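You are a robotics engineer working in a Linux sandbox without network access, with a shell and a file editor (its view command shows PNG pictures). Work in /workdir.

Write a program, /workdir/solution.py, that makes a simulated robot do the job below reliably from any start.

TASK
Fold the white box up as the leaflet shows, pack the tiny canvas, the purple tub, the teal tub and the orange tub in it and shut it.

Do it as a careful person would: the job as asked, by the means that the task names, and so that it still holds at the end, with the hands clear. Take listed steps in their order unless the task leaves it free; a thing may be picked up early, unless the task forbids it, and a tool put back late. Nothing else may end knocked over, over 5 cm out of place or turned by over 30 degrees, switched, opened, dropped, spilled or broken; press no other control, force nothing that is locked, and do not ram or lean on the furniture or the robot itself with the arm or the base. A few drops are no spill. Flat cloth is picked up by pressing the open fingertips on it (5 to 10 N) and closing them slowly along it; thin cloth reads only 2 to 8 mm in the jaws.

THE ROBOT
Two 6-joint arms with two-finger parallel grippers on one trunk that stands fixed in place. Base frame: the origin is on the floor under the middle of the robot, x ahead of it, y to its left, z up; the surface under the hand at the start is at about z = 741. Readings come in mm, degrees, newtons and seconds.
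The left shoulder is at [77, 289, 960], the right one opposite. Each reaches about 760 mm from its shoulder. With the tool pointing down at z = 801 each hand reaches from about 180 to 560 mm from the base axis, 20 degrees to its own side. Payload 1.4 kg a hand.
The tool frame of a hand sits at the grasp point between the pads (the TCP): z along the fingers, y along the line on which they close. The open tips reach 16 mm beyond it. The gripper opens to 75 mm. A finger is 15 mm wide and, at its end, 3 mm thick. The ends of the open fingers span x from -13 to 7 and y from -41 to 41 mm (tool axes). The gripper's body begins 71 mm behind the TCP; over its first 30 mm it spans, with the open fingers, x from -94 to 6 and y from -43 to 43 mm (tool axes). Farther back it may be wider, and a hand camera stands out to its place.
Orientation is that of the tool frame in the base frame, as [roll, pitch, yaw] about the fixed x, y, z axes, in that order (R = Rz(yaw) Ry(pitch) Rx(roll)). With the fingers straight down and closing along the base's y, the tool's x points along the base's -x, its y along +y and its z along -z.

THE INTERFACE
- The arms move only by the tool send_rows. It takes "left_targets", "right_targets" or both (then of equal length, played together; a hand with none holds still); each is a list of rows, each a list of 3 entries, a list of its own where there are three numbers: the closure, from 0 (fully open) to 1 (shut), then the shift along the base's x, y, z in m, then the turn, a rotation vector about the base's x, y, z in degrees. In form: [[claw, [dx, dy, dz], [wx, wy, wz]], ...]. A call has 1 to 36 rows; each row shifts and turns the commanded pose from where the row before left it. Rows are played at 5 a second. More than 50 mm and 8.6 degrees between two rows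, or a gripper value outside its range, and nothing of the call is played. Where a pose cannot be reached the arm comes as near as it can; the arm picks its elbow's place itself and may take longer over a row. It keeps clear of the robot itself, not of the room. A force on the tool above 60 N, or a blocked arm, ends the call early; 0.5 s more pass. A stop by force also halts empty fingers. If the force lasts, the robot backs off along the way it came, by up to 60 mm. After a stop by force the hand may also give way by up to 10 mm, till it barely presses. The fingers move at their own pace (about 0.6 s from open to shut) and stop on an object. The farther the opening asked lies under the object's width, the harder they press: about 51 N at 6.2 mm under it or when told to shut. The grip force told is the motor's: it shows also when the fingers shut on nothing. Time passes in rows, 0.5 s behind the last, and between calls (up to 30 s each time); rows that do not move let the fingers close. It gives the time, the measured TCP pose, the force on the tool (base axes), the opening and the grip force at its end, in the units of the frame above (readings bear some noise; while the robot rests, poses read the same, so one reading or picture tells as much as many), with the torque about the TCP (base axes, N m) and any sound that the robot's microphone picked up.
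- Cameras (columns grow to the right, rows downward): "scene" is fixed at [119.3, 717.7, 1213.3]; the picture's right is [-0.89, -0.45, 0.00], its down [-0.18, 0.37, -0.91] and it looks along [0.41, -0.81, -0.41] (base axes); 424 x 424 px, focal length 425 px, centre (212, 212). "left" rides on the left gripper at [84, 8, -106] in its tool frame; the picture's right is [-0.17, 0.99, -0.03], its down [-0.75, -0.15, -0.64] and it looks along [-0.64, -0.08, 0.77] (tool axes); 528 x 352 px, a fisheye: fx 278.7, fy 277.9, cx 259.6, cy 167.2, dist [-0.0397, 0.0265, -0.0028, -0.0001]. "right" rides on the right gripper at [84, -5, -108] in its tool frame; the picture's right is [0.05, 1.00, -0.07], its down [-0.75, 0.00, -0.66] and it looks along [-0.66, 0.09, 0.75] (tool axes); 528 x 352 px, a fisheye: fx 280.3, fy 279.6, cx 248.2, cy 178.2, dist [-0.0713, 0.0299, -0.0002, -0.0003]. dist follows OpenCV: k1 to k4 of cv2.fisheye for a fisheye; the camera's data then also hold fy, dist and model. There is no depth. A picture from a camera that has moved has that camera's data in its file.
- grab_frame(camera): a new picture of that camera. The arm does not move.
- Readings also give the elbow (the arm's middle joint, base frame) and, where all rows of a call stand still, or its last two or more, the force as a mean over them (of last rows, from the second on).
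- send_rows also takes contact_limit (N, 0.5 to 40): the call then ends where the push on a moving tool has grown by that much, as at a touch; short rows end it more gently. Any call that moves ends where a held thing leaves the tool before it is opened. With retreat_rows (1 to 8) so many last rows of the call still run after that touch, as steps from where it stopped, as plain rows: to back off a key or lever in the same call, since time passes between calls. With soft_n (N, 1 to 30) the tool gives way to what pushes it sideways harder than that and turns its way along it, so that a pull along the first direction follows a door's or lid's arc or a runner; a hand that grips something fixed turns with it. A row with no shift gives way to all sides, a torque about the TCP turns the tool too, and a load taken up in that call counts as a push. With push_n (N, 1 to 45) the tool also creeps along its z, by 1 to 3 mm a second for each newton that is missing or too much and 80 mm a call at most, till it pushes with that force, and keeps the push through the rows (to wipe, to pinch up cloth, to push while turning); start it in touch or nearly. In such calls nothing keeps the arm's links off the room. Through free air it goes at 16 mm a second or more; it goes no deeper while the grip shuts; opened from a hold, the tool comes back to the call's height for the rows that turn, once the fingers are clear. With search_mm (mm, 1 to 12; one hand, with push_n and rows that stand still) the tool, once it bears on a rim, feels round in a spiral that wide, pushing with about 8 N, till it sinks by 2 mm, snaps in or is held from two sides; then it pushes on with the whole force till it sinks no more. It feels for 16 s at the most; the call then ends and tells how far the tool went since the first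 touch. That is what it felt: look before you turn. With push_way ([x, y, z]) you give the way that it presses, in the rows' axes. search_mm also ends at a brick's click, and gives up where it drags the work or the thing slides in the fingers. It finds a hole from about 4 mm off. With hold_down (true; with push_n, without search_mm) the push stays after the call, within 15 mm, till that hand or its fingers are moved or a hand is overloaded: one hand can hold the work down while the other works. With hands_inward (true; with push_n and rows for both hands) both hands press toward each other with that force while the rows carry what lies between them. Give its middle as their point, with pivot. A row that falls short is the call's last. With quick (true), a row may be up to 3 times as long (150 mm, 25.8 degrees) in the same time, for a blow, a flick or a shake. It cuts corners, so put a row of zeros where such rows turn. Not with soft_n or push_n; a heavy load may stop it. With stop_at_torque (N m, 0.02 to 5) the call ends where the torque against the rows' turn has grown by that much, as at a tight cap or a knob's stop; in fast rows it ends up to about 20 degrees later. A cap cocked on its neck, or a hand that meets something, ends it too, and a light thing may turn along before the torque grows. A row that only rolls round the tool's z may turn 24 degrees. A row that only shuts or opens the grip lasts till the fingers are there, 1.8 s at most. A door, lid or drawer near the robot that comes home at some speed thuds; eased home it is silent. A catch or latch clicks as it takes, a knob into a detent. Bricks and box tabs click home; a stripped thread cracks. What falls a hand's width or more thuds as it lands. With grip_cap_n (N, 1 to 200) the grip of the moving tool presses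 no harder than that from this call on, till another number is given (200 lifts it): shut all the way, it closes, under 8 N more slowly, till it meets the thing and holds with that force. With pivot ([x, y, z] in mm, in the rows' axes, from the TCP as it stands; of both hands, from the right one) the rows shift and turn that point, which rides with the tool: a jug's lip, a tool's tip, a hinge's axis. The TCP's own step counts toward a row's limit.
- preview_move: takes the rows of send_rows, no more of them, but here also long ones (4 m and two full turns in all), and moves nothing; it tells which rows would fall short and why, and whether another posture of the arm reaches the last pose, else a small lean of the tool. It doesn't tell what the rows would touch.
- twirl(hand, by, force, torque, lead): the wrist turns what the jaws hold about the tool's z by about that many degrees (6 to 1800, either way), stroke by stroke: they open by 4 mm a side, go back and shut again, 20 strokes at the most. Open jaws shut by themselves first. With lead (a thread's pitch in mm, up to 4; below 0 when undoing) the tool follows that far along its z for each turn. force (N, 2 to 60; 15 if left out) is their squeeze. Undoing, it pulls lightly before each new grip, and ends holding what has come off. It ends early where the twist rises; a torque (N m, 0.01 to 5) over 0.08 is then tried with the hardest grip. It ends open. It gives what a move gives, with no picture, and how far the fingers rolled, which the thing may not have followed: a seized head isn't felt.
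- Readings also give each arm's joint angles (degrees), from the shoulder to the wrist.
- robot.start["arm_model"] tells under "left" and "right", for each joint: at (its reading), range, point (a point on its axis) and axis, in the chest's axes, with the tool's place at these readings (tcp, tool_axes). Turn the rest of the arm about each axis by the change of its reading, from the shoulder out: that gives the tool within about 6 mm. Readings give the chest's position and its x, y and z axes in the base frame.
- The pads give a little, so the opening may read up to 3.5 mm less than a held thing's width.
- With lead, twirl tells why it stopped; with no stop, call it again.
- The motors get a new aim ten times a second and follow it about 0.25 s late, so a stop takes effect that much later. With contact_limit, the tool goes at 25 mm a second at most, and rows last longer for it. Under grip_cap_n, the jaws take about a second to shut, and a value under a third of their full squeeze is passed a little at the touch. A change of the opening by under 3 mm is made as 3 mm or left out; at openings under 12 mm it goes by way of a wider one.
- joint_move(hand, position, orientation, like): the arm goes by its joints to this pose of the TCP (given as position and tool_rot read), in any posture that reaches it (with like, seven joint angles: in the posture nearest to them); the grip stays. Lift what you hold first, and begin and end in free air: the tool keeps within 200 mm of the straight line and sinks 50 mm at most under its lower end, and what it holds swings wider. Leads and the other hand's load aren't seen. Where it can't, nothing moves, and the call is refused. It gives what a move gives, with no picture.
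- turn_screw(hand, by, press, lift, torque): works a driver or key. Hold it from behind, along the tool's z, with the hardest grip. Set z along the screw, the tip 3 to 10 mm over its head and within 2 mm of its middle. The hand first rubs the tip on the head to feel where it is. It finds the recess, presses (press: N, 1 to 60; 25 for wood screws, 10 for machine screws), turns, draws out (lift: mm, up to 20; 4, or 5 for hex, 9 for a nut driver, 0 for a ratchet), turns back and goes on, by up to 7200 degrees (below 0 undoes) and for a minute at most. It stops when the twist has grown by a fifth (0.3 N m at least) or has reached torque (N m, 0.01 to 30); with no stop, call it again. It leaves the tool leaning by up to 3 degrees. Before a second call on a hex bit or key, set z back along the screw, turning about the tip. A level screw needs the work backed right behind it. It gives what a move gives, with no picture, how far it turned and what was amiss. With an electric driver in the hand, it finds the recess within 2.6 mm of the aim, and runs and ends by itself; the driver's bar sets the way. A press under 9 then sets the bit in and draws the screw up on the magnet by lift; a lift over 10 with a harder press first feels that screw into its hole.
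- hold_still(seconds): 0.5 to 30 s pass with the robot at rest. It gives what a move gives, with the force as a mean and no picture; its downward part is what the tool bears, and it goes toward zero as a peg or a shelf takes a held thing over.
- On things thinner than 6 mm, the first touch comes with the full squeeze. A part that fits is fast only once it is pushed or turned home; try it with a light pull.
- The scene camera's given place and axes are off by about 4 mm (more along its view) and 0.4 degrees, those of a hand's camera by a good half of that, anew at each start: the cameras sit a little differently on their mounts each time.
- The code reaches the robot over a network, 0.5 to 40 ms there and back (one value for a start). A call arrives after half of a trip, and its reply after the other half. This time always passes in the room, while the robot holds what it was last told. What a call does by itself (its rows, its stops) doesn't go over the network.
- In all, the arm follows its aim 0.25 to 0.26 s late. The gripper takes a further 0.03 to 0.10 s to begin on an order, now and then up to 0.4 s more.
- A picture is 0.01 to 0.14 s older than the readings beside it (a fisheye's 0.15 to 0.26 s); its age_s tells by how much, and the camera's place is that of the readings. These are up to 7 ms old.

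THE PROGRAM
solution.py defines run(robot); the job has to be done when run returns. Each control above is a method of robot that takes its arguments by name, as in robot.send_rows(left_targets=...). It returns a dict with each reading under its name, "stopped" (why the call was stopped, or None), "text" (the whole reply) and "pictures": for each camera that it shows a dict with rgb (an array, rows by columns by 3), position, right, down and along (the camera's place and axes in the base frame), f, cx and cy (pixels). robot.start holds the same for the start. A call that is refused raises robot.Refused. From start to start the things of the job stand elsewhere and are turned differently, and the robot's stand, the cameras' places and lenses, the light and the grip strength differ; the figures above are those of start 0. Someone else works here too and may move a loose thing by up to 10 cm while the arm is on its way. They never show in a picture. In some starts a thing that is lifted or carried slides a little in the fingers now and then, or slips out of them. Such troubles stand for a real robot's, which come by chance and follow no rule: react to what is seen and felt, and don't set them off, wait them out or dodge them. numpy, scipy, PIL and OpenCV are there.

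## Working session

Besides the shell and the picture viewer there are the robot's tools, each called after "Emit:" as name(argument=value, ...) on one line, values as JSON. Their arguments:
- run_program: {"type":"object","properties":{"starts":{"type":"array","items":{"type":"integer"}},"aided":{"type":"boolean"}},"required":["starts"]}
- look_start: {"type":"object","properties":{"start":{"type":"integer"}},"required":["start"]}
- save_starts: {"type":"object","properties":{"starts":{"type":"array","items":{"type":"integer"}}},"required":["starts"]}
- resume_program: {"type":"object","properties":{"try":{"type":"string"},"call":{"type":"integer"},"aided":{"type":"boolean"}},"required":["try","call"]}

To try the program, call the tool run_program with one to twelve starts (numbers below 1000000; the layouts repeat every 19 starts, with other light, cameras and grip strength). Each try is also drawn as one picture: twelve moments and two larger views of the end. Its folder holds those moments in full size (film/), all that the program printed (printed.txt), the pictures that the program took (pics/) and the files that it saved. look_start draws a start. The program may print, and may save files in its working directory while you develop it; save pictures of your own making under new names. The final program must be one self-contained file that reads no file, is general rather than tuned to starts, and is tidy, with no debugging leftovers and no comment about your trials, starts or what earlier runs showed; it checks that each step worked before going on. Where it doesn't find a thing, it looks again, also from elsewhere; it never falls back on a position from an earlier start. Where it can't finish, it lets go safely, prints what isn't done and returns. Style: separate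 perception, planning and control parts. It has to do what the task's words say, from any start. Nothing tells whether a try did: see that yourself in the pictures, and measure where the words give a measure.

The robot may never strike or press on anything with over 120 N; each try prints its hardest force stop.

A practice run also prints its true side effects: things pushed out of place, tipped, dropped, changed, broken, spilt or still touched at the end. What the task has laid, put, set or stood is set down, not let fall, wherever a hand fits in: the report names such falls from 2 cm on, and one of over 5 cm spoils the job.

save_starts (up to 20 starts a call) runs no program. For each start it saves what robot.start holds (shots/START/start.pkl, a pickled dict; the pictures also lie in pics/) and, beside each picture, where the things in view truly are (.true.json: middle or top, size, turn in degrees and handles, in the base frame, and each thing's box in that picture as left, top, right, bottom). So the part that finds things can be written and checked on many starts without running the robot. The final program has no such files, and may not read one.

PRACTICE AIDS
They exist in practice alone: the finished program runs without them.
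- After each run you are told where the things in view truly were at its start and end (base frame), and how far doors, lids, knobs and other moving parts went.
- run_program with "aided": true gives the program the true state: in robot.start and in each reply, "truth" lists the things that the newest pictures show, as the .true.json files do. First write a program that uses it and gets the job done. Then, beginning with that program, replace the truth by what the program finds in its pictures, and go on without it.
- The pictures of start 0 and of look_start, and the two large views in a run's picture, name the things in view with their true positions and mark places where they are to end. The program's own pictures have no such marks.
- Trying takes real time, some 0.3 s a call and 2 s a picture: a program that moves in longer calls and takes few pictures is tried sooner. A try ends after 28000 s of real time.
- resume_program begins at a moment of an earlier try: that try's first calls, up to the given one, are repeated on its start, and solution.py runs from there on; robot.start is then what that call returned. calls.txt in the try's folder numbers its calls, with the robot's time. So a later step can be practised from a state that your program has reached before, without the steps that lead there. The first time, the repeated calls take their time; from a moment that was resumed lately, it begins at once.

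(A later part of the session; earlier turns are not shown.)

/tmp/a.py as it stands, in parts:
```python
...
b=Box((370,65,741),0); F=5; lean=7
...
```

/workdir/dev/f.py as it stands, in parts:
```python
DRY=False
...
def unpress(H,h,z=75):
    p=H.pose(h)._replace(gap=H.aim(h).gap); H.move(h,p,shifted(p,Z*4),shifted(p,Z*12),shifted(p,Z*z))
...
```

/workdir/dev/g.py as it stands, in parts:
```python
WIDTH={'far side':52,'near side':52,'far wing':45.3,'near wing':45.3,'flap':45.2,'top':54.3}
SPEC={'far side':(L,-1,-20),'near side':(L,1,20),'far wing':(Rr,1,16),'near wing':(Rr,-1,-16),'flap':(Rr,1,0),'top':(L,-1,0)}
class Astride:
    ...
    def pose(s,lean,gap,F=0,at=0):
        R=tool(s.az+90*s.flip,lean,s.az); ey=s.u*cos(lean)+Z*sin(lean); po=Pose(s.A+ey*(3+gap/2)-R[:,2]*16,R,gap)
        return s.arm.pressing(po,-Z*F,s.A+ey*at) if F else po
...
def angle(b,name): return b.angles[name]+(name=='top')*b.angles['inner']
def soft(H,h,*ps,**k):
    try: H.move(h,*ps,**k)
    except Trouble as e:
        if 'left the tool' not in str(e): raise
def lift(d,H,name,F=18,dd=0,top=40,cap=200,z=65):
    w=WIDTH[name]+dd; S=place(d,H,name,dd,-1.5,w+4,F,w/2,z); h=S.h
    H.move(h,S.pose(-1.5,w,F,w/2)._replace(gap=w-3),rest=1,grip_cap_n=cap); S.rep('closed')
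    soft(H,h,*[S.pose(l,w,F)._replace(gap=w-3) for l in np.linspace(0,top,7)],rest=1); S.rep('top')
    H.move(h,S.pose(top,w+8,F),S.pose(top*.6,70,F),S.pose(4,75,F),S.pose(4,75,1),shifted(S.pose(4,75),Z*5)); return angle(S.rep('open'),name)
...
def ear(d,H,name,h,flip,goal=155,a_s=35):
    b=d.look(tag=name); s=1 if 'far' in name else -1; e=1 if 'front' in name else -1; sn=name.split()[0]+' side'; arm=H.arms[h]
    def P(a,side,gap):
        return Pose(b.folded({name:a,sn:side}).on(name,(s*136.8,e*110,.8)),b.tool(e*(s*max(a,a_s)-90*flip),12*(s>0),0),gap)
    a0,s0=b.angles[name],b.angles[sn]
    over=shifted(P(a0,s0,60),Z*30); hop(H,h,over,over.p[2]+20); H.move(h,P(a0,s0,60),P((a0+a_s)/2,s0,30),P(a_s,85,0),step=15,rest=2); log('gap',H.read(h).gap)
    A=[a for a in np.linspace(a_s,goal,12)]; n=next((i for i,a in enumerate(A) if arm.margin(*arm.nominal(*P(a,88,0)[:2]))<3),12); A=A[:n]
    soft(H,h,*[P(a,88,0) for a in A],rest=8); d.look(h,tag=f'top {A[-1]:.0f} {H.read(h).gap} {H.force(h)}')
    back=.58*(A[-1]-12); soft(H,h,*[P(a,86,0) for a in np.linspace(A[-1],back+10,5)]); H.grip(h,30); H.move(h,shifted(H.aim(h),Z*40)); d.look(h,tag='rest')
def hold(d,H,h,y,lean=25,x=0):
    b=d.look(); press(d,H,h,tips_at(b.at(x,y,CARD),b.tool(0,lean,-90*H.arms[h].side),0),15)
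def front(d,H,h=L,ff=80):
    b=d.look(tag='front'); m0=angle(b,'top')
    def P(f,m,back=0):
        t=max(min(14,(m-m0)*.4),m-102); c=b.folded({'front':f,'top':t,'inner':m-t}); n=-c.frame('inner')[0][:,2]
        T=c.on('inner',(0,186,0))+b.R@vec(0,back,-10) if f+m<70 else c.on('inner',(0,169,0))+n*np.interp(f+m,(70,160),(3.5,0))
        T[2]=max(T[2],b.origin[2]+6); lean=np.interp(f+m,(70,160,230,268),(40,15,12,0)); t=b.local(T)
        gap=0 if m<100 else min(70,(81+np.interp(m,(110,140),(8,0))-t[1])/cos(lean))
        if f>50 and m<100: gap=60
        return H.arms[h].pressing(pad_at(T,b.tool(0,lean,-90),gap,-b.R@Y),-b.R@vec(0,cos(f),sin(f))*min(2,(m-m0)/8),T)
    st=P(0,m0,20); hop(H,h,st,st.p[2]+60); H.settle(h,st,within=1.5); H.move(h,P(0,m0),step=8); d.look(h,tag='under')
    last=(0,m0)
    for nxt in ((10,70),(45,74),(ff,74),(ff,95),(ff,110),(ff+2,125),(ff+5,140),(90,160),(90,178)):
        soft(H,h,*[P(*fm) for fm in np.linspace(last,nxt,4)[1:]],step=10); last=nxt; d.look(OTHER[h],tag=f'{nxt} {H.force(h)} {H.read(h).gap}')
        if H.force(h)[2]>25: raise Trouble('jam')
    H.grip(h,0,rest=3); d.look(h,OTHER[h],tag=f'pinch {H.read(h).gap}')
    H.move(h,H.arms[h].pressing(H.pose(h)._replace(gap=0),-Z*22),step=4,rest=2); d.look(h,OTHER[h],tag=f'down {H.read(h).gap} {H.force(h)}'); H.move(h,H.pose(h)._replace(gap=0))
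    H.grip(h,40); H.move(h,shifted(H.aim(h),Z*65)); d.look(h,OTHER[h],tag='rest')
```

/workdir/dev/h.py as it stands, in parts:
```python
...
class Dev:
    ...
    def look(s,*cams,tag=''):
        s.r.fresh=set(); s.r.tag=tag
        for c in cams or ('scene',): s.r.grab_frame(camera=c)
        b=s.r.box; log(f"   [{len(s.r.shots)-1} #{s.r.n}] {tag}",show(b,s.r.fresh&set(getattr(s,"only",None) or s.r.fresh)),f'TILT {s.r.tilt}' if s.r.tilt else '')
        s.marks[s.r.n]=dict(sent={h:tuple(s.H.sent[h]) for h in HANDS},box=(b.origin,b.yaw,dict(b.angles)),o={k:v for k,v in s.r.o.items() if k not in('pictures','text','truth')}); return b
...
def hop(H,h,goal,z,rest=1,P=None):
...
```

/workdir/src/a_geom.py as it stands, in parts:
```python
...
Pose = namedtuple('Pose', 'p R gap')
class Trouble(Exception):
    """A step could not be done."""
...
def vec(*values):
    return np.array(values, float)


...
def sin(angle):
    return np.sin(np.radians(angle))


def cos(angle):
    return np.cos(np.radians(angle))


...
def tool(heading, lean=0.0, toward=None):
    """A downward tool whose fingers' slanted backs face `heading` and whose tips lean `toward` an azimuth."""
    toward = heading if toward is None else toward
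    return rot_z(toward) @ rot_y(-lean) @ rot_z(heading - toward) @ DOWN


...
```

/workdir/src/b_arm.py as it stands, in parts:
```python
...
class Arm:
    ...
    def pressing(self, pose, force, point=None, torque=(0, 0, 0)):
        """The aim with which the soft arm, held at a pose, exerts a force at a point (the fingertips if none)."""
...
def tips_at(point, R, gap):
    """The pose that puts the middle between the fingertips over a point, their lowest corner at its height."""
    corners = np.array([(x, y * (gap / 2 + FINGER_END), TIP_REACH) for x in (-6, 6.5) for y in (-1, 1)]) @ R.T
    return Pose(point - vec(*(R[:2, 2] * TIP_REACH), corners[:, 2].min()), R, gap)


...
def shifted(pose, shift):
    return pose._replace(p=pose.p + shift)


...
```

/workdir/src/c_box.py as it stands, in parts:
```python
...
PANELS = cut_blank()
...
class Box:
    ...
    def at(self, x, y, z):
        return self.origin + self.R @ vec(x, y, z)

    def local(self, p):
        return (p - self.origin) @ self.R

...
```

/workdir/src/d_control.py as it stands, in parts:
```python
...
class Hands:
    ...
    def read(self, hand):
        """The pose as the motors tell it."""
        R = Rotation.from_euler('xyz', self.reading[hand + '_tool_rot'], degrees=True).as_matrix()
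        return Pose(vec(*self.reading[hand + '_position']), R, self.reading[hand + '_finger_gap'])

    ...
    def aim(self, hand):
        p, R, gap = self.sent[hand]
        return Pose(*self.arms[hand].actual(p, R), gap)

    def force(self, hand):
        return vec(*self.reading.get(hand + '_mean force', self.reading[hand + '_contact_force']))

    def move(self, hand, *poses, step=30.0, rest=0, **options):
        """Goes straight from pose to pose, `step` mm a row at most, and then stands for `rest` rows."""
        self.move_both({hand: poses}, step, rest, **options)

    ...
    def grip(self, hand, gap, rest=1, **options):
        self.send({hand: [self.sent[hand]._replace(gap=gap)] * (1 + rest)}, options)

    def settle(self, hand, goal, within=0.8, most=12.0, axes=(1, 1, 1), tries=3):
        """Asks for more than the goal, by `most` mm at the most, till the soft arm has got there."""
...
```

View /workdir/v/s.png

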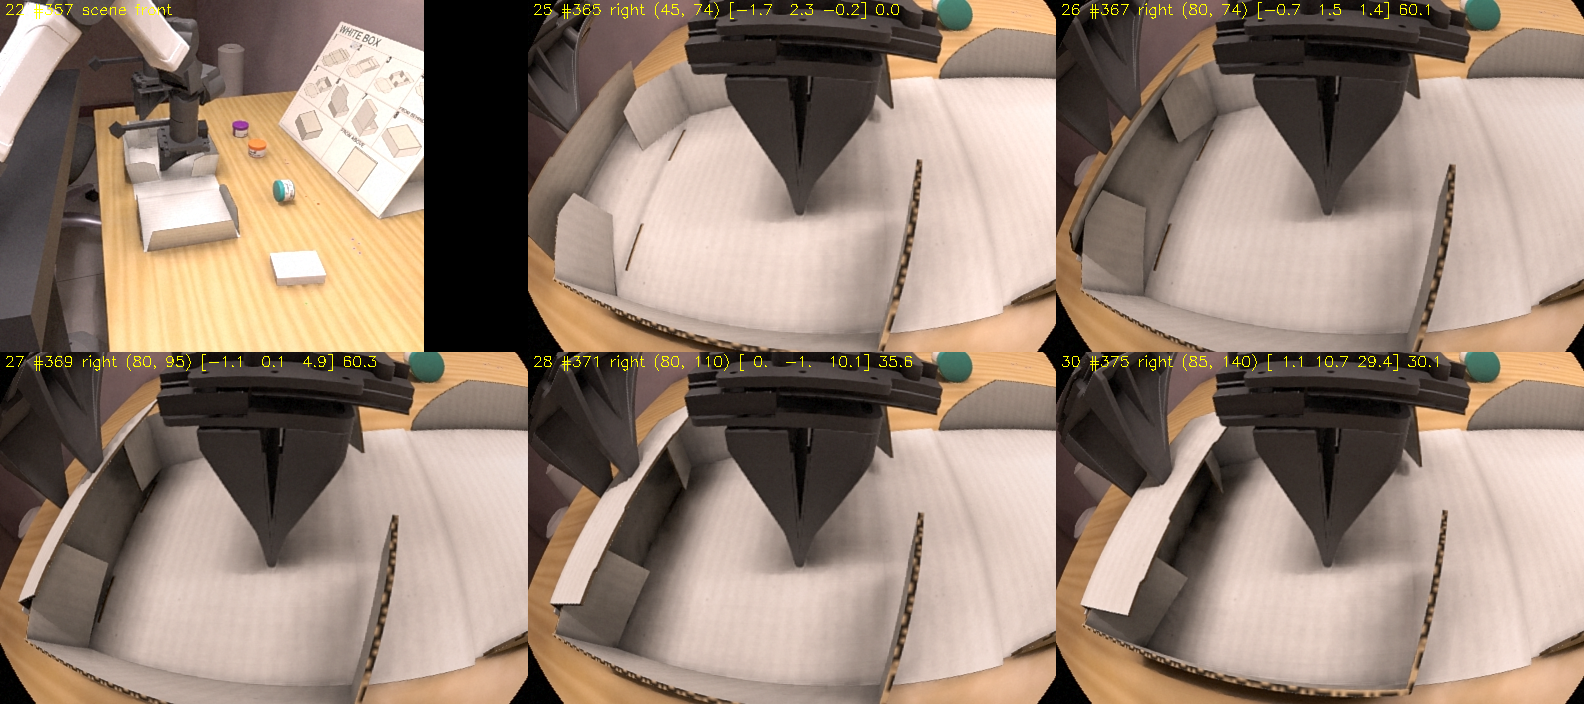

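```bash
cd /workdir/dev && cat > x1.py <<'E'
START=11; RESUME=(33,357)
def tipof(p,b): return b.local(p.p+p.R@vec(0,-(p.gap/2+1.5),16))
def main(d,H):
    d.only=['front','top','inner','far side','far front ear','near side','near front ear']
    h=L; arm=H.arms[h]; b=d.look(tag='front'); m0=angle(b,'top')
    def T(f,m,r):
        t=12; return vec(0,79.7+52*cos(f)+4.6*cos(f+t)+r*cos(f+m)+2*sin(f+m),.8+52*sin(f)+4.6*sin(f+t)+r*sin(f+m)-1*cos(f+m))
    def P(t,lean,gap,F=(0,0)):
        R=b.tool(0,lean,-90); c=b.at(*t); po=Pose(c-R@vec(0,-(gap/2+1.5),16),R,gap); return arm.pressing(po,b.R@vec(0,*F),c)
    e=T(0,m0,50); st=P(vec(0,e[1]+20,max(e[2]-10,6)),40,0); hop(H,h,st,st.p[2]+60); H.settle(h,st,within=1.5); H.move(h,P(vec(0,e[1],max(e[2]-10,6)),40,0),step=8)
    bias=np.zeros(3)
    for f,m,r,lean,gap,F in ((3,55,38,40,0,(-2.5,1)),(25,50,40,40,0,(-2,.5)),(50,45,42,35,0,(-1.7,0)),(72,45,42,25,30,(-1.5,-.8)),(88,45,42,15,55,(-1.3,-1.3)),(90,55,40,5,55,(-1.3,-2.5)),(90,65,38,-3,55,(-.7,-3.5)),(90,75,38,-10,55,(0,-4)),(90,88,38,-15,55,(0,-5)),(90,100,38,-15,52,(.5,-5)),(90,112,38,-15,48,(1,-5)),(90,125,38,-10,40,(1,-5)),(90,140,38,-5,28,(1,-4)),(90,160,38,0,15,(0,-2))):
        t=T(f,m,r); soft(H,h,P(t+bias,lean,gap,F),step=8,rest=1); at=tipof(H.pose(h),b); err=t-at
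        bias=np.clip(bias+.6*err,-8,8)
        d.look(Rr,tag=f'{f,m} err {err} F {H.force(h)} g {H.read(h).gap}')
        if H.force(h)[2]>25: raise Trouble('jam')
    H.grip(h,0,rest=3); d.look(h,Rr,tag=f'pinch {H.read(h).gap}')
    H.move(h,arm.pressing(H.pose(h)._replace(gap=0),-Z*22),step=4,rest=2); d.look(h,Rr,tag=f'down {H.read(h).gap} {H.force(h)}'); H.move(h,H.pose(h)._replace(gap=0))
    H.grip(h,40); H.move(h,shifted(H.aim(h),Z*65)); d.look(h,Rr,tag='rest')
E
./mx f.py g.py x1.py
```

```text
call 377 arm gap -17 body 77 [365.3 108.6 826.7] [349.3 -11.6 747.5]
call 379 arm gap -23 body 77 [363.6 110.1 819.8] [349.3 -11.6 747.5]
call 381 arm gap -27 body 77 [362.9 110.9 812.2] [349.3 -11.6 747.5]
call 383 arm gap -22 body 77 [363.  111.9 802.3] [349.3 -11.6 747.5]
call 385 arm gap -9 body 77 [362.9 112.9 793.3] [349.3 -11.6 747.5]
calls
399
```

```bash
cd /workdir/dev && sed -i 's/t=T(f,m,r); soft/t=T(f,m,r); lean=max(lean,-5); soft/' x1.py && ./mx f.py g.py x1.py
```

```text
call 383 arm gap -2 body 77 [364.2 111.5 800.9] [349.3 -11.6 747.5]
call 385 arm gap -4 body 77 [363.9 110.3 793.6] [349.3 -11.6 747.5]
calls
399
```

Emit:
resume_program(try="033_start11", call=357, aided=true)

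```text
start 11: the program ran to its end; ended at 495 s after 44 calls; force stops 0; side effects: kit box is still touched; picture: runs/034_start11/film.png
truly, at the start (base frame, mm): white box middle [379.0, 136.0, 748.0], turned -178.0 degrees; tiny canvas middle [520.0, -329.0, 756.0], turned -7.0 degrees; white box inside top [380.0, 135.0, 749.0], turned -178.0 degrees; purple tub middle [561.0, 151.0, 763.0], turned 79.0 degrees; teal tub middle [564.0, -135.0, 763.0], turned 59.0 degrees; orange tub middle [572.0, 44.0, 763.0], turned -57.0 degrees; white box right side middle [267.0, 133.0, 748.0], turned to -0.0 degrees (shut 90.0, open 0.0); white box right back ear middle [271.0, 28.0, 748.0], turned to 0.0 degrees (shut 90.0, open 0.0); white box back wall middle [382.0, 30.0, 748.0], turned to -0.0 degrees (shut 90.0, open 0.0); white box right front ear middle [265.0, 239.0, 748.0], turned to -0.0 degrees (shut 90.0, open 0.0); white box front wall middle [376.0, 242.0, 748.0], turned to -0.0 degrees (shut 90.0, open 0.0); white box right lid wing middle [283.0, -78.0, 748.0], turned to 0.0 degrees (shut 90.0, open 0.0); white box lid flap middle [388.0, -170.0, 748.0], turned to 0.0 degrees (shut 90.0, open 0.0); white box wall top middle [376.0, 270.0, 748.0], turned to -0.0 degrees (shut 90.0, open 0.0); white box lid middle [385.0, -72.0, 748.0], turned to 0.0 degrees (shut 90.0, open 0.0); white box left side middle [492.0, 139.0, 748.0], turned to -0.0 degrees (shut 90.0, open 0.0)
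truly, at the end (base frame, mm): white box middle [367.0, 49.0, 748.0], turned -179.0 degrees; tiny canvas middle [520.0, -329.0, 756.0], turned -7.0 degrees; white box inside top [367.0, 48.0, 749.0], turned -179.0 degrees; purple tub middle [561.0, 151.0, 763.0], turned 79.0 degrees; teal tub middle [569.0, -139.0, 768.0], turned 88.0 degrees; orange tub middle [572.0, 44.0, 763.0], turned -57.0 degrees; white box right back ear middle [302.0, -36.0, 780.0], turned to 75.0 degrees (shut 90.0, open 0.0); white box back wall middle [369.0, -56.0, 748.0], turned to 0.0 degrees (shut 90.0, open 0.0); white box inner wall middle [364.0, 179.0, 793.0], turned to 76.9 degrees (shut 90.0, open 0.0); white box left front ear middle [434.0, 145.0, 779.0], turned to 54.9 degrees (shut 90.0, open 0.0); white box right side middle [274.0, 47.0, 773.0], turned to 75.4 degrees (shut 90.0, open 0.0); white box front wall middle [365.0, 154.0, 757.0], turned to 19.9 degrees (shut 90.0, open 0.0); white box wall top middle [364.0, 180.0, 767.0], turned to 0.1 degrees (shut 90.0, open 0.0); white box left back ear middle [435.0, -33.0, 780.0], turned to 75.0 degrees (shut 90.0, open 0.0); white box right front ear middle [299.0, 135.0, 780.0], turned to 70.2 degrees (shut 90.0, open 0.0); white box left side middle [459.0, 52.0, 773.0], turned to 75.4 degrees (shut 90.0, open 0.0)
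truly, parts that move: white box right side turns from 90 (shut) to 0 (open) degrees: -0 at the start, -0 to 87.4 on the way, 75.4 at the end; white box right back ear turns from 90 (shut) to 0 (open) degrees: 0 at the start, 0 to 137.8 on the way, 75 at the end; white box back wall turns from 90 (shut) to 0 (open) degrees: -0 at the start, -9.1 to 0.5 on the way, 0 at the end; white box right front ear turns from 90 (shut) to 0 (open) degrees: -0 at the start, -0 to 129.2 on the way, 70.2 at the end; white box front wall turns from 90 (shut) to 0 (open) degrees: -0 at the start, -0.1 to 43.5 on the way, 19.9 at the end; white box right lid wing turns from 90 (shut) to 0 (open) degrees: 0 at the start, 0 to 89 on the way, 88.9 at the end; white box lid flap turns from 90 (shut) to 0 (open) degrees: 0 at the start, 0 to 82.5 on the way, 82.1 at the end; white box wall top turns from 90 (shut) to 0 (open) degrees: -0 at the start, -0 to 11.8 on the way, 0.1 at the end
```

```bash
cd /workdir/dev && ./lg | tr '|' '\n'
```

```text
 [0 #358] front [367 49.4 747] 1.3 front=1 top=1 inner=28 fs=78 ffe=70 ns=78 nfe=70 
[1 #364] (3, 55) err [0.2 2.2 -4.9] F [2 1.4 -1.4] g 0.0 [367 49.5 747] 1.3 front=6 top=7 inner=48 fs=78 ffe=70 ns=78 nfe=70 
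[2 #366] (25, 50) err [-1.1 -0.7 -0.8] F [1.3 1.2 -1.7] g 0.0 [367 49.5 747] 1.3 front=22 top=7 inner=46 fs=78 ffe=70 ns=78 nfe=70 
[3 #368] (50, 45) err [-0.9 -0.2 0.9] F [0.6 1.2 -1] g 0.0 [366.9 49.6 747] 1.4 front=44 top=8 inner=48 fs=74 ffe=72 ns=75 nfe=72 
[4 #370] (72, 45) err [-0.6 -2.7 1.5] F [1.2 1.4 0] g 30.0 [367 49.2 747] 1.4 front=41 top=10 inner=57 fs=73 ffe=70 ns=73 nfe=70 
[5 #372] (88, 45) err [0.1 -3.7 0.7] F [-1.2 2.4 0.1] g 55.2 [367 49.2 747] 1.4 front=38 top=11 inner=60 fs=73 ffe=70 ns=73 nfe=70 
[6 #374] (90, 55) err [-0.4 -1.6 1.6] F [-1.8 1.5 0.6] g 55.2 [367 49.4 747] 1.4 front=42 top=11 inner=63 fs=73 ffe=70 ns=73 nfe=70 
[7 #376] (90, 65) err [-0.5 -3.1 1.7] F [-1.4 1.8 1] g 55.2 [367 49.4 747] 1.4 front=43 top=11 inner=60 fs=73 ffe=70 ns=73 nfe=70 
[8 #378] (90, 75) err [-0.1 -5.7 1.2] F [-2.5 2.3 1.4] g 55.2 [367 49.3 747] 1.4 front=41 top=11 inner=65 fs=73 ffe=70 ns=73 nfe=70 
[9 #380] (90, 88) err [0.2 -4.2 0.1] F [1.6 0.4 1.1] g 55.2 [367 49.3 747] 1.4 front=36 top=12 inner=81 fs=73 ffe=70 ns=73 nfe=70 
[10 #382] (90, 100) err [-0.1 -5.3 1.1] F [1.2 1 1.7] g 52.4 [367 49.4 747] 1.3 front=31 top=12 inner=95 fs=73 ffe=70 ns=73 nfe=70 
[11 #384] (90, 112) err [-0.2 -9.2 -1] F [0.7 1.1 2.8] g 48.4 [367 49.4 747] 1.3 front=26 top=12 inner=102 fs=75 ffe=73 ns=75 nfe=73 
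[12 #386] (90, 125) err [0 -8.6 0.1] F [0.7 0.9 1] g 40.6 [367 49.3 747] 1.3 front=24 top=12 inner=119 fs=75 ffe=85 ns=75 nfe=85 
[13 #388] (90, 140) err [-0.1 -9 -2] F [1 0.6 1.7] g 27.7 [367 49.3 747] 1.3 front=30 top=12 inner=133 fs=75 ffe=94 ns=75 nfe=94 
[14 #390] (90, 160) err [0.5 -2.5 -0.6] F [2.7 -0.3 0.4] g 14.8 [367 49.3 747] 1.3 front=26 top=10 inner=151 fs=75 ffe=90 ns=75 nfe=90 
[16 #393] pinch 0.0 [367 49.3 747] 1.3 front=20 inner=77 fs=75 ffe=70 ns=75 nfe=70 
[18 #396] down 0.0 [0.5 -0.3 0.3] [367 49.3 747] 1.3 front=20 inner=77 fs=75 ffe=70 ns=75 nfe=70 
[20 #401] rest [367 49.3 747] 1.3 front=20 inner=77 fs=75 ffe=55 ns=75 nfe=70 
```

```bash
cd /workdir/dev && python3 - <<'E'
s=open('x1.py').read()
a=s.index("((3,55,38"); b=s.index("):\n        t=T(f,m,r)")
s=s[:a]+"((3,55,31,40,0,(-2,.5)),(25,52,33,40,0,(-1.5,.3)),(50,52,33,35,0,(-1.7,0)),(72,52,33,25,30,(-1.5,-.8)),(88,52,33,15,55,(-1.3,-1.3)),(90,60,33,5,55,(-1.3,-2.5)),(90,68,33,-3,55,(-.7,-3.5)),(90,77,33,-10,55,(0,-4)),(90,88,33,-15,55,(0,-5)),(90,100,33,-15,50,(.5,-5)),(90,112,33,-15,45,(1,-5)),(90,125,33,-10,36,(1,-5)),(90,140,33,-5,26,(1,-4)),(90,160,33,0,15,(0,-2))"+s[b:]
open('x1.py','w').write(s)
E
./mx f.py g.py x1.py
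```

```text
call 383 arm gap 2 body 77 [364.2 113.6 803.5] [349.3 -11.6 747.5]
call 385 arm gap -0 body 77 [363.9 112.7 797.2] [349.3 -11.6 747.5]
calls
399
```

Emit:
resume_program(try="033_start11", call=357, aided=true)

```text
start 11: the program ran to its end; ended at 486 s after 29 calls; force stops 0; side effects: kit box is still touched; kit box inner is still touched; picture: runs/035_start11/film.png
truly, at the start (base frame, mm): white box middle [379.0, 136.0, 748.0], turned -178.0 degrees; tiny canvas middle [520.0, -329.0, 756.0], turned -7.0 degrees; white box inside top [380.0, 135.0, 749.0], turned -178.0 degrees; purple tub middle [561.0, 151.0, 763.0], turned 79.0 degrees; teal tub middle [564.0, -135.0, 763.0], turned 59.0 degrees; orange tub middle [572.0, 44.0, 763.0], turned -57.0 degrees; white box right side middle [267.0, 133.0, 748.0], turned to -0.0 degrees (shut 90.0, open 0.0); white box right back ear middle [271.0, 28.0, 748.0], turned to 0.0 degrees (shut 90.0, open 0.0); white box back wall middle [382.0, 30.0, 748.0], turned to -0.0 degrees (shut 90.0, open 0.0); white box right front ear middle [265.0, 239.0, 748.0], turned to -0.0 degrees (shut 90.0, open 0.0); white box front wall middle [376.0, 242.0, 748.0], turned to -0.0 degrees (shut 90.0, open 0.0); white box right lid wing middle [283.0, -78.0, 748.0], turned to 0.0 degrees (shut 90.0, open 0.0); white box lid flap middle [388.0, -170.0, 748.0], turned to 0.0 degrees (shut 90.0, open 0.0); white box wall top middle [376.0, 270.0, 748.0], turned to -0.0 degrees (shut 90.0, open 0.0); white box lid middle [385.0, -72.0, 748.0], turned to 0.0 degrees (shut 90.0, open 0.0); white box left side middle [492.0, 139.0, 748.0], turned to -0.0 degrees (shut 90.0, open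 0.0)
truly, at the end (base frame, mm): white box middle [367.0, 50.0, 748.0], turned -179.0 degrees; tiny canvas middle [520.0, -329.0, 756.0], turned -7.0 degrees; white box inside top [367.0, 48.0, 749.0], turned -179.0 degrees; purple tub middle [561.0, 151.0, 763.0], turned 79.0 degrees; teal tub middle [569.0, -139.0, 768.0], turned 88.0 degrees; orange tub middle [572.0, 44.0, 763.0], turned -57.0 degrees; white box inner wall middle [366.0, 103.0, 800.0], turned to 99.1 degrees (shut 90.0, open 0.0); white box wall top middle [365.0, 128.0, 803.0], turned to 0.8 degrees (shut 90.0, open 0.0); white box front wall middle [365.0, 129.0, 774.0], turned to 91.3 degrees (shut 90.0, open 0.0); white box right back ear middle [308.0, -36.0, 776.0], turned to 75.0 degrees (shut 90.0, open 0.0); white box back wall middle [369.0, -56.0, 748.0], turned to 0.0 degrees (shut 90.0, open 0.0); white box left front ear middle [426.0, 117.0, 775.0], turned to 112.3 degrees (shut 90.0, open 0.0); white box right front ear middle [305.0, 115.0, 776.0], turned to 110.1 degrees (shut 90.0, open 0.0); white box right side middle [279.0, 48.0, 774.0], turned to 86.4 degrees (shut 90.0, open 0.0); white box left back ear middle [429.0, -33.0, 775.0], turned to 75.0 degrees (shut 90.0, open 0.0); white box left side middle [454.0, 52.0, 774.0], turned to 86.8 degrees (shut 90.0, open 0.0)
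truly, parts that move: white box right side turns from 90 (shut) to 0 (open) degrees: -0 at the start, -0 to 86.4 on the way, 86.4 at the end; white box right back ear turns from 90 (shut) to 0 (open) degrees: 0 at the start, 0 to 75 on the way, 75 at the end; white box back wall turns from 90 (shut) to 0 (open) degrees: -0 at the start, -0 to -0 on the way, 0 at the end; white box right front ear turns from 90 (shut) to 0 (open) degrees: -0 at the start, -0 to 119.3 on the way, 110.1 at the end; white box front wall turns from 90 (shut) to 0 (open) degrees: -0 at the start, -0 to 95.5 on the way, 91.3 at the end; white box right lid wing turns from 90 (shut) to 0 (open) degrees: 0 at the start, 0 to 0 on the way, 0 at the end; white box lid flap turns from 90 (shut) to 0 (open) degrees: 0 at the start, 0 to 0 on the way, 0 at the end; white box wall top turns from 90 (shut) to 0 (open) degrees: -0 at the start, -0 to 12.1 on the way, 0.8 at the end
```

```bash
cd /workdir/dev && ./lg | tr '|' '\n'
```

```text
 [0 #358] front [367 49.4 747] 1.3 front=1 top=1 inner=28 fs=78 ffe=70 ns=78 nfe=70 
[1 #364] (3, 55) err [-0.1 0.9 -3.9] F [0.8 1.4 -1.2] g 0.0 [367 49.6 747] 1.3 front=5 top=7 inner=48 fs=78 ffe=70 ns=78 nfe=70 
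[2 #366] (25, 52) err [-0.3 -1.3 -0.2] F [0.9 1.5 -1.5] g 0.0 [367 49.3 747] 1.3 front=23 top=7 inner=46 fs=78 ffe=70 ns=78 nfe=70 
[3 #368] (50, 52) err [-0.5 -0.1 -0.6] F [-0.5 0.6 0] g 0.0 [367 49.3 747] 1.4 front=44 top=9 inner=52 fs=74 ffe=72 ns=74 nfe=72 
[4 #370] (72, 52) err [-1.1 0.3 1] F [-0.5 1.7 1.7] g 30.0 [366.9 49.2 747] 1.5 front=60 top=12 inner=63 fs=72 ffe=78 ns=71 nfe=78 
[5 #372] (88, 52) err [-0.7 0.3 -0.3] F [-0.8 0.3 1.8] g 55.0 [367 49.3 747] 1.3 front=77 top=11 inner=61 fs=71 ffe=86 ns=71 nfe=86 
[6 #374] (90, 60) err [-1.3 3.2 -1.1] F [-1.4 0.3 3] g 55.0 [367 49.3 747] 1.3 front=83 top=11 inner=62 fs=72 ffe=97 ns=72 nfe=97 
[7 #376] (90, 68) err [-1 6.4 -0.8] F [-1.3 -0.3 5] g 55.2 [367 49.2 747] 1.4 front=88 top=11 inner=64 fs=73 ffe=104 ns=73 nfe=104 
[8 #378] (90, 77) err [-0.3 8.4 -2.1] F [0.9 -2.4 7.9] g 55.3 [367 49.5 747] 1.3 front=90 top=11 inner=66 fs=75 ffe=109 ns=75 nfe=110 
[9 #380] (90, 88) err [0.2 13.8 -2.8] F [0.8 -4.9 11.5] g 55.4 [366.9 49.5 747] 1.4 front=96 top=11 inner=69 fs=78 ffe=119 ns=78 nfe=119 
[10 #382] (90, 100) err [-0.3 9.9 -0.1] F [-0.2 -3.5 12.7] g 50.8 [367 49.5 747] 1.5 front=92 top=11 inner=85 fs=85 ffe=115 ns=85 nfe=112 
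[11 #384] (90, 112) err [2.6 10.3 -3.9] F [1.6 -2.7 20.6] g 45.1 [367 49.6 747] 1.5 front=92 top=11 inner=86 fs=86 ffe=114 ns=86 nfe=112 
[12 #386] (90, 125) err [4.6 10.3 -5.7] F [2.5 -4 27.7] g 39.6 [367 49.7 747] 1.5 front=91 top=1 inner=99 fs=87 ffe=112 ns=86 nfe=110 
ERR (Trouble('jam'), [528, 705])
```

```bash
cd /workdir/dev && for r in 21 22 23 24 25 26 27 28 29; do ./lg $r 2>/dev/null | tr '|' '\n' | grep -E "[fn]s=1[2-9][0-9]" | sed "s/^/$r /" | cut -c1-200; done; for r in 30 31 32; do echo R$r; ./lg $r | tr '|' '\n' | grep -E "front=[4-9][0-9]|front=10" | sed -E 's/\[3[0-9.]+ [0-9.]+ 747\] [-0-9.]+//' | cut -c1-150; done
```

```text
21 [11 #54] top 130 [372 68.5 747] 0.1 fs=131 
21 [13 #61] top 145 [372 68.5 747] 0.1 fs=141 ffe=-8 fbe=-8 
27 [13 #52] top [145 30 20 21] gap 20.4 f 0.1 Fz 16 pin [4.2 -0.4] [368.1 65.7 747] 0.8 fs=138 
28 [7 #259] top [148 25 23 21] gap 22.7 f 5.9 Fz 20 pin [9.2 1.6] [383.6 75.7 747] 4.4 ns=142 
28 [10 #270] top [148 8 42 12] gap 41.7 f 0.1 Fz 24 pin [4.1 -1.2] [386.1 76.5 747] 4.4 fs=138 
R30
[24 #365] (55, 55) [0.9 2 0.5] 4.1  front=58 top=10 inner=38 fs=88 ffe=87 fbe=68 ns=78 nfe=85 nbe=84 
[25 #367] (88, 60) [-0.6 0.8 2.3] 68.7  front=90 top=12 inner=43 fs=88 ffe=90 fbe=68 ns=77 nfe=95 nbe=84 
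[26 #369] (90, 90) [0.1 5.3 5.7] 58.9  front=92 top=16 inner=66 fs=88 ffe=136 fbe=68 ns=80 nfe=102 nbe=84 
[27 #371] (90, 125) [1.6 16.2 29.1] 37.2  front=91 top=18 inner=79 fs=88 ffe=133 fbe=68 ns=84 nfe=100 nbe=84 
[28 #373] (90, 155) [-0.4 15.3 36.5] 33.7  front=91 top=13 inner=85 fs=89 ffe=133 fbe=68 ns=84 nfe=100 nbe=84 
[29 #375] (90, 178) [1 12.1 43.6] 32.3  front=91 top=12 inner=88 fs=91 ffe=134 fbe=68 ns=84 nfe=100 nbe=84 
[31 #378] pinch 30.0  front=91 top=-12 inner=114 fs=92 ffe=129 fbe=68 ns=85 nfe=96 nbe=84 
[33 #382] rest  front=78 top=3 inner=76 fs=88 ffe=89 fbe=68 ns=78 nfe=87 nbe=84 
[36 #385]  front=78 top=3 inner=76 fs=88 ffe=89 fbe=68 ns=78 nfe=87 nbe=84 
R31
[4 #365] (55, 52) [0.2 2.1 -0.4] 0.0  front=51 top=13 inner=44 fs=62 ffe=87 ns=78 nfe=85 
[5 #367] (84, 60) [-1.8 1 2.7] 0.0  front=94 top=8 inner=32 fs=63 ffe=104 ns=77 nfe=106 
[6 #369] (88, 80) [0.2 -0.7 2.8] 58.2  front=98 top=13 inner=52 fs=71 ffe=119 ns=73 nfe=118 
[7 #371] (88, 95) [-0.5 1 10.4] 58.2  front=100 top=14 inner=55 fs=75 ffe=125 ns=75 nfe=124 
[8 #373] (88, 110) [0.6 4.9 19] 58.2  front=100 top=17 inner=54 fs=76 ffe=128 ns=76 nfe=127 
[9 #375] (88, 125) [-0.1 8.7 28.8] 45.5  front=100 top=20 inner=53 fs=77 ffe=130 ns=77 nfe=129 
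[10 #377] (89, 140) [1 11.6 31.9] 41.2  front=100 top=6 inner=71 fs=77 ffe=129 ns=77 nfe=129 
[11 #379] (90, 160) [3 12.6 41.4] 39.2  front=100 top=6 inner=73 fs=79 ffe=133 ns=79 nfe=133 
[12 #381] (90, 178) [1 10.5 45.9] 37.5  front=100 inner=80 fs=79 ffe=135 ns=79 nfe=135 
[14 #384] pinch 35.6  front=100 top=-15 inner=97 fs=80 ffe=137 ns=80 nfe=137 
R32
[5 #368] (45, 74) [-2.2 2.8 2.1] 0.0  front=54 top=14 inner=54 fs=62 ffe=87 ns=78 nfe=85 
[6 #370] (86, 74) [-2.5 0.6 3.5] 59.9  front=95 top=14 inner=54 fs=67 ffe=120 ns=77 nfe=112 
[7 #372] (88, 90) [1 5.9 16.9] 59.6  front=96 top=18 inner=54 fs=70 ffe=125 ns=77 nfe=115 
[8 #374] (88, 105) [1.7 11.9 29] 49.4  front=97 top=24 inner=52 fs=73 ffe=130 ns=78 nfe=118 
```

```bash
cd /workdir/dev && cp x1.py x_front.py && cat > x1.py <<'E'
START=11; RESUME=(29,285)
def main(d,H):
    d.only=['far side','far front ear','near side','near front ear','near back ear','far back ear','front','back']
    h=L; arm=H.arms[h]; hold(d,H,Rr,-165)
    for s,Fs in ((-1,(8,15,25,40)),(1,(25,))):
        b=d.look(); R=b.tool(90,8 if s<0 else 0,0)
        def P(a,r=42,off=4): return tips_at(b.at(s*(86+r*cos(a)+off*sin(a)),25,r*sin(a)+.8-1*cos(a)),R,0)
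        hop(H,h,P(65),b.origin[2]+100); H.move(h,*[arm.pressing(P(a),b.R@vec(-s*sin(a),0,cos(a))*3) for a in np.linspace(75,140,8)],rest=1); d.look(h,tag='140')
        for F in Fs:
            for k in range(2):
                H.move(h,arm.pressing(H.pose(h)._replace(gap=0),b.R@vec(-s*.2,0,-1)*F),step=5,rest=3)
            d.look(h,Rr,tag=f'F {F} {H.force(h)}')
        H.move(h,H.pose(h)._replace(gap=0),step=5); H.move(h,*[P(a) for a in np.linspace(140,65,10)],shifted(P(65),Z*50)); d.look(h,Rr,tag='rest')
E
./mx f.py g.py x1.py
```

```text
calls
289
ERR (Trouble('the left hand cannot reach [264.  73. 849.]'), [528, 697, 523, 378, 381, 406])

plan hop left clearance -205
```

Emit:
resume_program(try="029_start11", call=285, aided=true)

```text
start 11: the program ran to its end; ended at 359 s after 5 calls; force stops 0; side effects: kit box lid is still touched; picture: runs/036_start11/film.png
truly, at the start (base frame, mm): white box middle [379.0, 136.0, 748.0], turned -178.0 degrees; tiny canvas middle [520.0, -329.0, 756.0], turned -7.0 degrees; white box inside top [380.0, 135.0, 749.0], turned -178.0 degrees; purple tub middle [561.0, 151.0, 763.0], turned 79.0 degrees; teal tub middle [564.0, -135.0, 763.0], turned 59.0 degrees; orange tub middle [572.0, 44.0, 763.0], turned -57.0 degrees; white box right side middle [267.0, 133.0, 748.0], turned to -0.0 degrees (shut 90.0, open 0.0); white box right back ear middle [271.0, 28.0, 748.0], turned to 0.0 degrees (shut 90.0, open 0.0); white box back wall middle [382.0, 30.0, 748.0], turned to -0.0 degrees (shut 90.0, open 0.0); white box right front ear middle [265.0, 239.0, 748.0], turned to -0.0 degrees (shut 90.0, open 0.0); white box front wall middle [376.0, 242.0, 748.0], turned to -0.0 degrees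 (shut 90.0, open 0.0); white box right lid wing middle [283.0, -78.0, 748.0], turned to 0.0 degrees (shut 90.0, open 0.0); white box lid flap middle [388.0, -170.0, 748.0], turned to 0.0 degrees (shut 90.0, open 0.0); white box wall top middle [376.0, 270.0, 748.0], turned to -0.0 degrees (shut 90.0, open 0.0); white box lid middle [385.0, -72.0, 748.0], turned to 0.0 degrees (shut 90.0, open 0.0); white box left side middle [492.0, 139.0, 748.0], turned to -0.0 degrees (shut 90.0, open 0.0)
truly, at the end (base frame, mm): white box middle [371.0, 65.0, 748.0], turned -177.0 degrees; tiny canvas middle [520.0, -329.0, 756.0], turned -7.0 degrees; white box inside top [371.0, 63.0, 749.0], turned -177.0 degrees; purple tub middle [561.0, 151.0, 763.0], turned 79.0 degrees; teal tub middle [569.0, -139.0, 768.0], turned 88.0 degrees; orange tub middle [572.0, 44.0, 763.0], turned -57.0 degrees; white box lid middle [382.0, -143.0, 748.0], turned to 0.0 degrees (shut 90.0, open 0.0); white box back wall middle [377.0, -41.0, 748.0], turned to -0.0 degrees (shut 90.0, open 0.0); white box right lid wing middle [300.0, -151.0, 769.0], turned to 89.0 degrees (shut 90.0, open 0.0); white box left lid wing middle [465.0, -142.0, 769.0], turned to 90.6 degrees (shut 90.0, open 0.0); white box left side middle [463.0, 69.0, 774.0], turned to 77.4 degrees (shut 90.0, open 0.0); white box right back ear middle [285.0, -45.0, 773.0], turned to 0.1 degrees (shut 90.0, open 0.0); white box lid flap middle [387.0, -221.0, 770.0], turned to 82.5 degrees (shut 90.0, open 0.0); white box left back ear middle [469.0, -35.0, 773.0], turned to -1.2 degrees (shut 90.0, open 0.0); white box right side middle [279.0, 60.0, 774.0], turned to 77.2 degrees (shut 90.0, open 0.0); white box front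 wall middle [365.0, 170.0, 748.0], turned to 0.0 degrees (shut 90.0, open 0.0)
truly, parts that move: white box right side turns from 90 (shut) to 0 (open) degrees: -0 at the start, -0 to 77.2 on the way, 77.2 at the end; white box right back ear turns from 90 (shut) to 0 (open) degrees: 0 at the start, 0 to 0.1 on the way, 0.1 at the end; white box back wall turns from 90 (shut) to 0 (open) degrees: -0 at the start, -0 to -0 on the way, -0 at the end; white box right front ear turns from 90 (shut) to 0 (open) degrees: -0 at the start, -0 to 0.2 on the way, 0.2 at the end; white box front wall turns from 90 (shut) to 0 (open) degrees: -0 at the start, -0 to -0 on the way, 0 at the end; white box right lid wing turns from 90 (shut) to 0 (open) degrees: 0 at the start, 0 to 89 on the way, 89 at the end; white box lid flap turns from 90 (shut) to 0 (open) degrees: 0 at the start, 0 to 82.5 on the way, 82.5 at the end; white box wall top turns from 90 (shut) to 0 (open) degrees: -0 at the start, -0 to -0 on the way, -0 at the end
```

```bash
cd /workdir/dev && ./lg | tr '|' '\n'
```

```text
 [0 #286] [371 64.6 747] 3.0 fs=77 ffe=-1 fbe=-1 ns=77 
#289 t=359 press r aim [0.4 -186.6 -15.3] at [-3.5 -163 2.6] F [0.4 -0.4 17.8] gap 0.0 
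[1 #290] [371.1 64.6 747] 3.0 fs=77 fbe=-1 ns=77 
plan hop left clearance -205
ERR (Trouble('the left hand cannot reach [264 73 849]'), [528, 697, 523, 378, 381, 406])
```

```bash
cd /workdir/dev && sed -i 's/R=b.tool(90,8 if s<0 else 0,0)/R=b.tool(-90,8 if s<0 else 0,0)/' x1.py && ./mx f.py g.py x1.py
```

```text
calls
324
```

Emit:
resume_program(try="029_start11", call=285, aided=true)

```text
start 11: the program ran to its end; ended at 396 s after 41 calls; force stops 0; side effects: kit box lid is still touched; picture: runs/037_start11/film.png
truly, at the start (base frame, mm): white box middle [379.0, 136.0, 748.0], turned -178.0 degrees; tiny canvas middle [520.0, -329.0, 756.0], turned -7.0 degrees; white box inside top [380.0, 135.0, 749.0], turned -178.0 degrees; purple tub middle [561.0, 151.0, 763.0], turned 79.0 degrees; teal tub middle [564.0, -135.0, 763.0], turned 59.0 degrees; orange tub middle [572.0, 44.0, 763.0], turned -57.0 degrees; white box right side middle [267.0, 133.0, 748.0], turned to -0.0 degrees (shut 90.0, open 0.0); white box right back ear middle [271.0, 28.0, 748.0], turned to 0.0 degrees (shut 90.0, open 0.0); white box back wall middle [382.0, 30.0, 748.0], turned to -0.0 degrees (shut 90.0, open 0.0); white box right front ear middle [265.0, 239.0, 748.0], turned to -0.0 degrees (shut 90.0, open 0.0); white box front wall middle [376.0, 242.0, 748.0], turned to -0.0 degrees (shut 90.0, open 0.0); white box right lid wing middle [283.0, -78.0, 748.0], turned to 0.0 degrees (shut 90.0, open 0.0); white box lid flap middle [388.0, -170.0, 748.0], turned to 0.0 degrees (shut 90.0, open 0.0); white box wall top middle [376.0, 270.0, 748.0], turned to -0.0 degrees (shut 90.0, open 0.0); white box lid middle [385.0, -72.0, 748.0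], turned to 0.0 degrees (shut 90.0, open 0.0); white box left side middle [492.0, 139.0, 748.0], turned to -0.0 degrees (shut 90.0, open 0.0)
truly, at the end (base frame, mm): white box middle [371.0, 65.0, 748.0], turned -177.0 degrees; tiny canvas middle [520.0, -329.0, 756.0], turned -7.0 degrees; white box inside top [371.0, 63.0, 749.0], turned -177.0 degrees; purple tub middle [561.0, 151.0, 763.0], turned 79.0 degrees; teal tub middle [569.0, -139.0, 768.0], turned 88.0 degrees; orange tub middle [572.0, 44.0, 763.0], turned -57.0 degrees; white box lid middle [382.0, -143.0, 748.0], turned to 0.0 degrees (shut 90.0, open 0.0); white box back wall middle [377.0, -41.0, 748.0], turned to -0.0 degrees (shut 90.0, open 0.0); white box left side middle [457.0, 69.0, 774.0], turned to 90.2 degrees (shut 90.0, open 0.0); white box left lid wing middle [465.0, -142.0, 769.0], turned to 90.6 degrees (shut 90.0, open 0.0); white box right lid wing middle [300.0, -151.0, 769.0], turned to 89.0 degrees (shut 90.0, open 0.0); white box left front ear middle [458.0, 175.0, 774.0], turned to -13.1 degrees (shut 90.0, open 0.0); white box lid flap middle [387.0, -221.0, 770.0], turned to 82.5 degrees (shut 90.0, open 0.0); white box left back ear middle [469.0, -35.0, 774.0], turned to -13.3 degrees (shut 90.0, open 0.0); white box right back ear middle [276.0, -38.0, 777.0], turned to -43.0 degrees (shut 90.0, open 0.0); white box front wall middle [365.0, 170.0, 748.0], turned to -0.0 degrees (shut 90.0, open 0.0)
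truly, parts that move: white box right side turns from 90 (shut) to 0 (open) degrees: -0 at the start, -0 to 171.7 on the way, 99.3 at the end; white box right back ear turns from 90 (shut) to 0 (open) degrees: 0 at the start, -81.9 to 0.1 on the way, -43 at the end; white box back wall turns from 90 (shut) to 0 (open) degrees: -0 at the start, -0 to -0 on the way, -0 at the end; white box right front ear turns from 90 (shut) to 0 (open) degrees: -0 at the start, -81.9 to 0.2 on the way, -42.4 at the end; white box front wall turns from 90 (shut) to 0 (open) degrees: -0 at the start, -0 to -0 on the way, -0 at the end; white box right lid wing turns from 90 (shut) to 0 (open) degrees: 0 at the start, 0 to 89 on the way, 89 at the end; white box lid flap turns from 90 (shut) to 0 (open) degrees: 0 at the start, 0 to 82.5 on the way, 82.5 at the end; white box wall top turns from 90 (shut) to 0 (open) degrees: -0 at the start, -0 to -0 on the way, 0 at the end
```

```bash
cd /workdir/dev && ./lg | tr '|' '\n'
```

```text
 [0 #286] [371 64.6 747] 3.0 fs=77 ffe=-1 fbe=-1 ns=77 
#290 t=360 press r aim [1.5 -186.7 -14.2] at [-1.9 -164.2 2.8] F [0.7 -0.3 18.3] gap 0.0 
[1 #291] [371.1 64.6 747] 3.0 fs=77 fbe=-1 ns=77 
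[2 #294] 140 [371 64.6 747] 3.0 fbe=-1 ns=142 nfe=-2 nbe=-2 
[4 #298] F 8 [-0.8 -1.7 5] [371 64.6 747] 3.0 fbe=-1 ns=145 nfe=-8 nbe=-8 
[6 #302] F 15 [-2.6 -1.3 10.4] [371 64.6 747] 3.0 fbe=-1 ns=150 nfe=-17 nbe=-17 
[8 #306] F 25 [-3.9 -1.7 18.7] [371 64.6 747] 3.0 fbe=-1 ns=157 nfe=-32 nbe=-32 
[10 #310] F 40 [-6.4 -1.7 33.3] [371 64.6 747] 3.0 fbe=-1 ns=172 nfe=-82 nbe=-82 
[12 #314] rest [371.2 64.6 747] 3.0 fbe=-1 ns=99 nfe=-42 nbe=-43 
[13 #315] [371.2 64.6 747] 3.0 fbe=-1 ns=99 nfe=-42 nbe=-43 
[14 #318] 140 [371.1 64.6 747] 3.0 fs=142 ffe=-3 fbe=-3 nbe=-43 
[16 #322] F 25 [5.9 -1.4 26.9] [371 64.6 747] 3.0 fs=154 ffe=-25 fbe=-25 
[18 #326] rest [371.1 64.6 747] 3.0 fs=90 ffe=-13 fbe=-13 nbe=-43 
```

```bash
cd /workdir/dev && python3 - <<'E'
s=open('g.py').read()
s=s.replace("P(a_s,85,0)","P(a_s,89,0)").replace("P(a,88,0)","P(a,89,0)").replace("P(a,86,0)","P(a,89,0)").replace("'top':(L,-1,0)}","'top':(L,-1,-35)}")
s=s[:s.index('def front(')]
x=open('x_front.py').read().split('\n',1)[1].replace('def main(d,H):','def front(d,H):')
open('g.py','w').write(s+x)
E
cat > x1.py <<'E'
START=11; RESUME=(37,326)
def main(d,H):
    d.only=['top','inner']; unpress(H,Rr)
    a=lift(d,H,'top',top=46,dd=-3)+12*DRY; H.move(L,shifted(H.aim(L),Z*50))
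    d.only=[n for n in PANELS if 'side' in n or 'back' in n]
    hold(d,H,L,110,10); ear(d,H,'far back ear',Rr,1,150); ear(d,H,'near back ear',Rr,-1,150); unpress(H,L)
    d.only=[n for n in PANELS if 'side' in n or 'front' in n]+['top','inner']
    hold(d,H,Rr,-165); ear(d,H,'far front ear',L,1,145); ear(d,H,'near front ear',L,-1,145); unpress(H,Rr)
    hold(d,H,Rr,-38,15,-20); front(d,H)
    d.only=None; d.look('scene',L,Rr)
E
./mx f.py g.py x1.py
```

```text
call 410 arm gap 2 body 83 [366.4 129.1 803.4] [354.4   3.8 748.6]
call 412 arm gap 0 body 83 [366.1 128.2 797.1] [354.4   3.8 748.6]
calls
429
```

Emit:
resume_program(try="037_start11", call=326, aided=true)

```text
start 11: the program ran to its end; ended at 530 s after 109 calls; force stops 0; side effects: kit box is still touched; picture: runs/038_start11/film.png
truly, at the start (base frame, mm): white box middle [379.0, 136.0, 748.0], turned -178.0 degrees; tiny canvas middle [520.0, -329.0, 756.0], turned -7.0 degrees; white box inside top [380.0, 135.0, 749.0], turned -178.0 degrees; purple tub middle [561.0, 151.0, 763.0], turned 79.0 degrees; teal tub middle [564.0, -135.0, 763.0], turned 59.0 degrees; orange tub middle [572.0, 44.0, 763.0], turned -57.0 degrees; white box right side middle [267.0, 133.0, 748.0], turned to -0.0 degrees (shut 90.0, open 0.0); white box right back ear middle [271.0, 28.0, 748.0], turned to 0.0 degrees (shut 90.0, open 0.0); white box back wall middle [382.0, 30.0, 748.0], turned to -0.0 degrees (shut 90.0, open 0.0); white box right front ear middle [265.0, 239.0, 748.0], turned to -0.0 degrees (shut 90.0, open 0.0); white box front wall middle [376.0, 242.0, 748.0], turned to -0.0 degrees (shut 90.0, open 0.0); white box right lid wing middle [283.0, -78.0,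 748.0], turned to 0.0 degrees (shut 90.0, open 0.0); white box lid flap middle [388.0, -170.0, 748.0], turned to 0.0 degrees (shut 90.0, open 0.0); white box wall top middle [376.0, 270.0, 748.0], turned to -0.0 degrees (shut 90.0, open 0.0); white box lid middle [385.0, -72.0, 748.0], turned to 0.0 degrees (shut 90.0, open 0.0); white box left side middle [492.0, 139.0, 748.0], turned to -0.0 degrees (shut 90.0, open 0.0)
truly, at the end (base frame, mm): white box middle [359.0, 76.0, 748.0], turned 178.0 degrees; tiny canvas middle [520.0, -329.0, 756.0], turned -7.0 degrees; white box inside top [359.0, 75.0, 749.0], turned 178.0 degrees; purple tub middle [561.0, 151.0, 763.0], turned 79.0 degrees; teal tub middle [569.0, -139.0, 768.0], turned 88.0 degrees; orange tub middle [572.0, 44.0, 763.0], turned -57.0 degrees; white box right back ear middle [294.0, -3.0, 778.0], turned to 81.8 degrees (shut 90.0, open 0.0); white box back wall middle [356.0, -30.0, 748.0], turned to -0.0 degrees (shut 90.0, open 0.0); white box inner wall middle [361.0, 166.0, 805.0], turned to 76.3 degrees (shut 90.0, open 0.0); white box left back ear middle [415.0, -8.0, 774.0], turned to 79.3 degrees (shut 90.0, open 0.0); white box wall top middle [362.0, 188.0, 791.0], turned to 25.6 degrees (shut 90.0, open 0.0); white box right side middle [269.0, 78.0, 774.0], turned to 81.9 degrees (shut 90.0, open 0.0); white box front wall middle [361.0, 172.0, 769.0], turned to 51.7 degrees (shut 90.0, open 0.0); white box left front ear middle [418.0, 153.0, 774.0], turned to 87.4 degrees (shut 90.0, open 0.0); white box left side middle [445.0, 74.0, 774.0], turned to 89.3 degrees (shut 90.0, open 0.0); white box right front ear middle [261.0, 183.0, 772.0], turned to -20.9 degrees (shut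 90.0, open 0.0)
truly, parts that move: white box right side turns from 90 (shut) to 0 (open) degrees: -0 at the start, -0 to 171.7 on the way, 81.9 at the end; white box right back ear turns from 90 (shut) to 0 (open) degrees: 0 at the start, -81.9 to 150.4 on the way, 81.8 at the end; white box back wall turns from 90 (shut) to 0 (open) degrees: -0 at the start, -14.6 to 0.5 on the way, -0 at the end; white box right front ear turns from 90 (shut) to 0 (open) degrees: -0 at the start, -81.9 to 0.2 on the way, -20.9 at the end; white box front wall turns from 90 (shut) to 0 (open) degrees: -0 at the start, -0.7 to 90.6 on the way, 51.7 at the end; white box right lid wing turns from 90 (shut) to 0 (open) degrees: 0 at the start, 0 to 89 on the way, 88.8 at the end; white box lid flap turns from 90 (shut) to 0 (open) degrees: 0 at the start, 0 to 82.5 on the way, 82.2 at the end; white box wall top turns from 90 (shut) to 0 (open) degrees: -0 at the start, -1.4 to 49.1 on the way, 25.6 at the end
```

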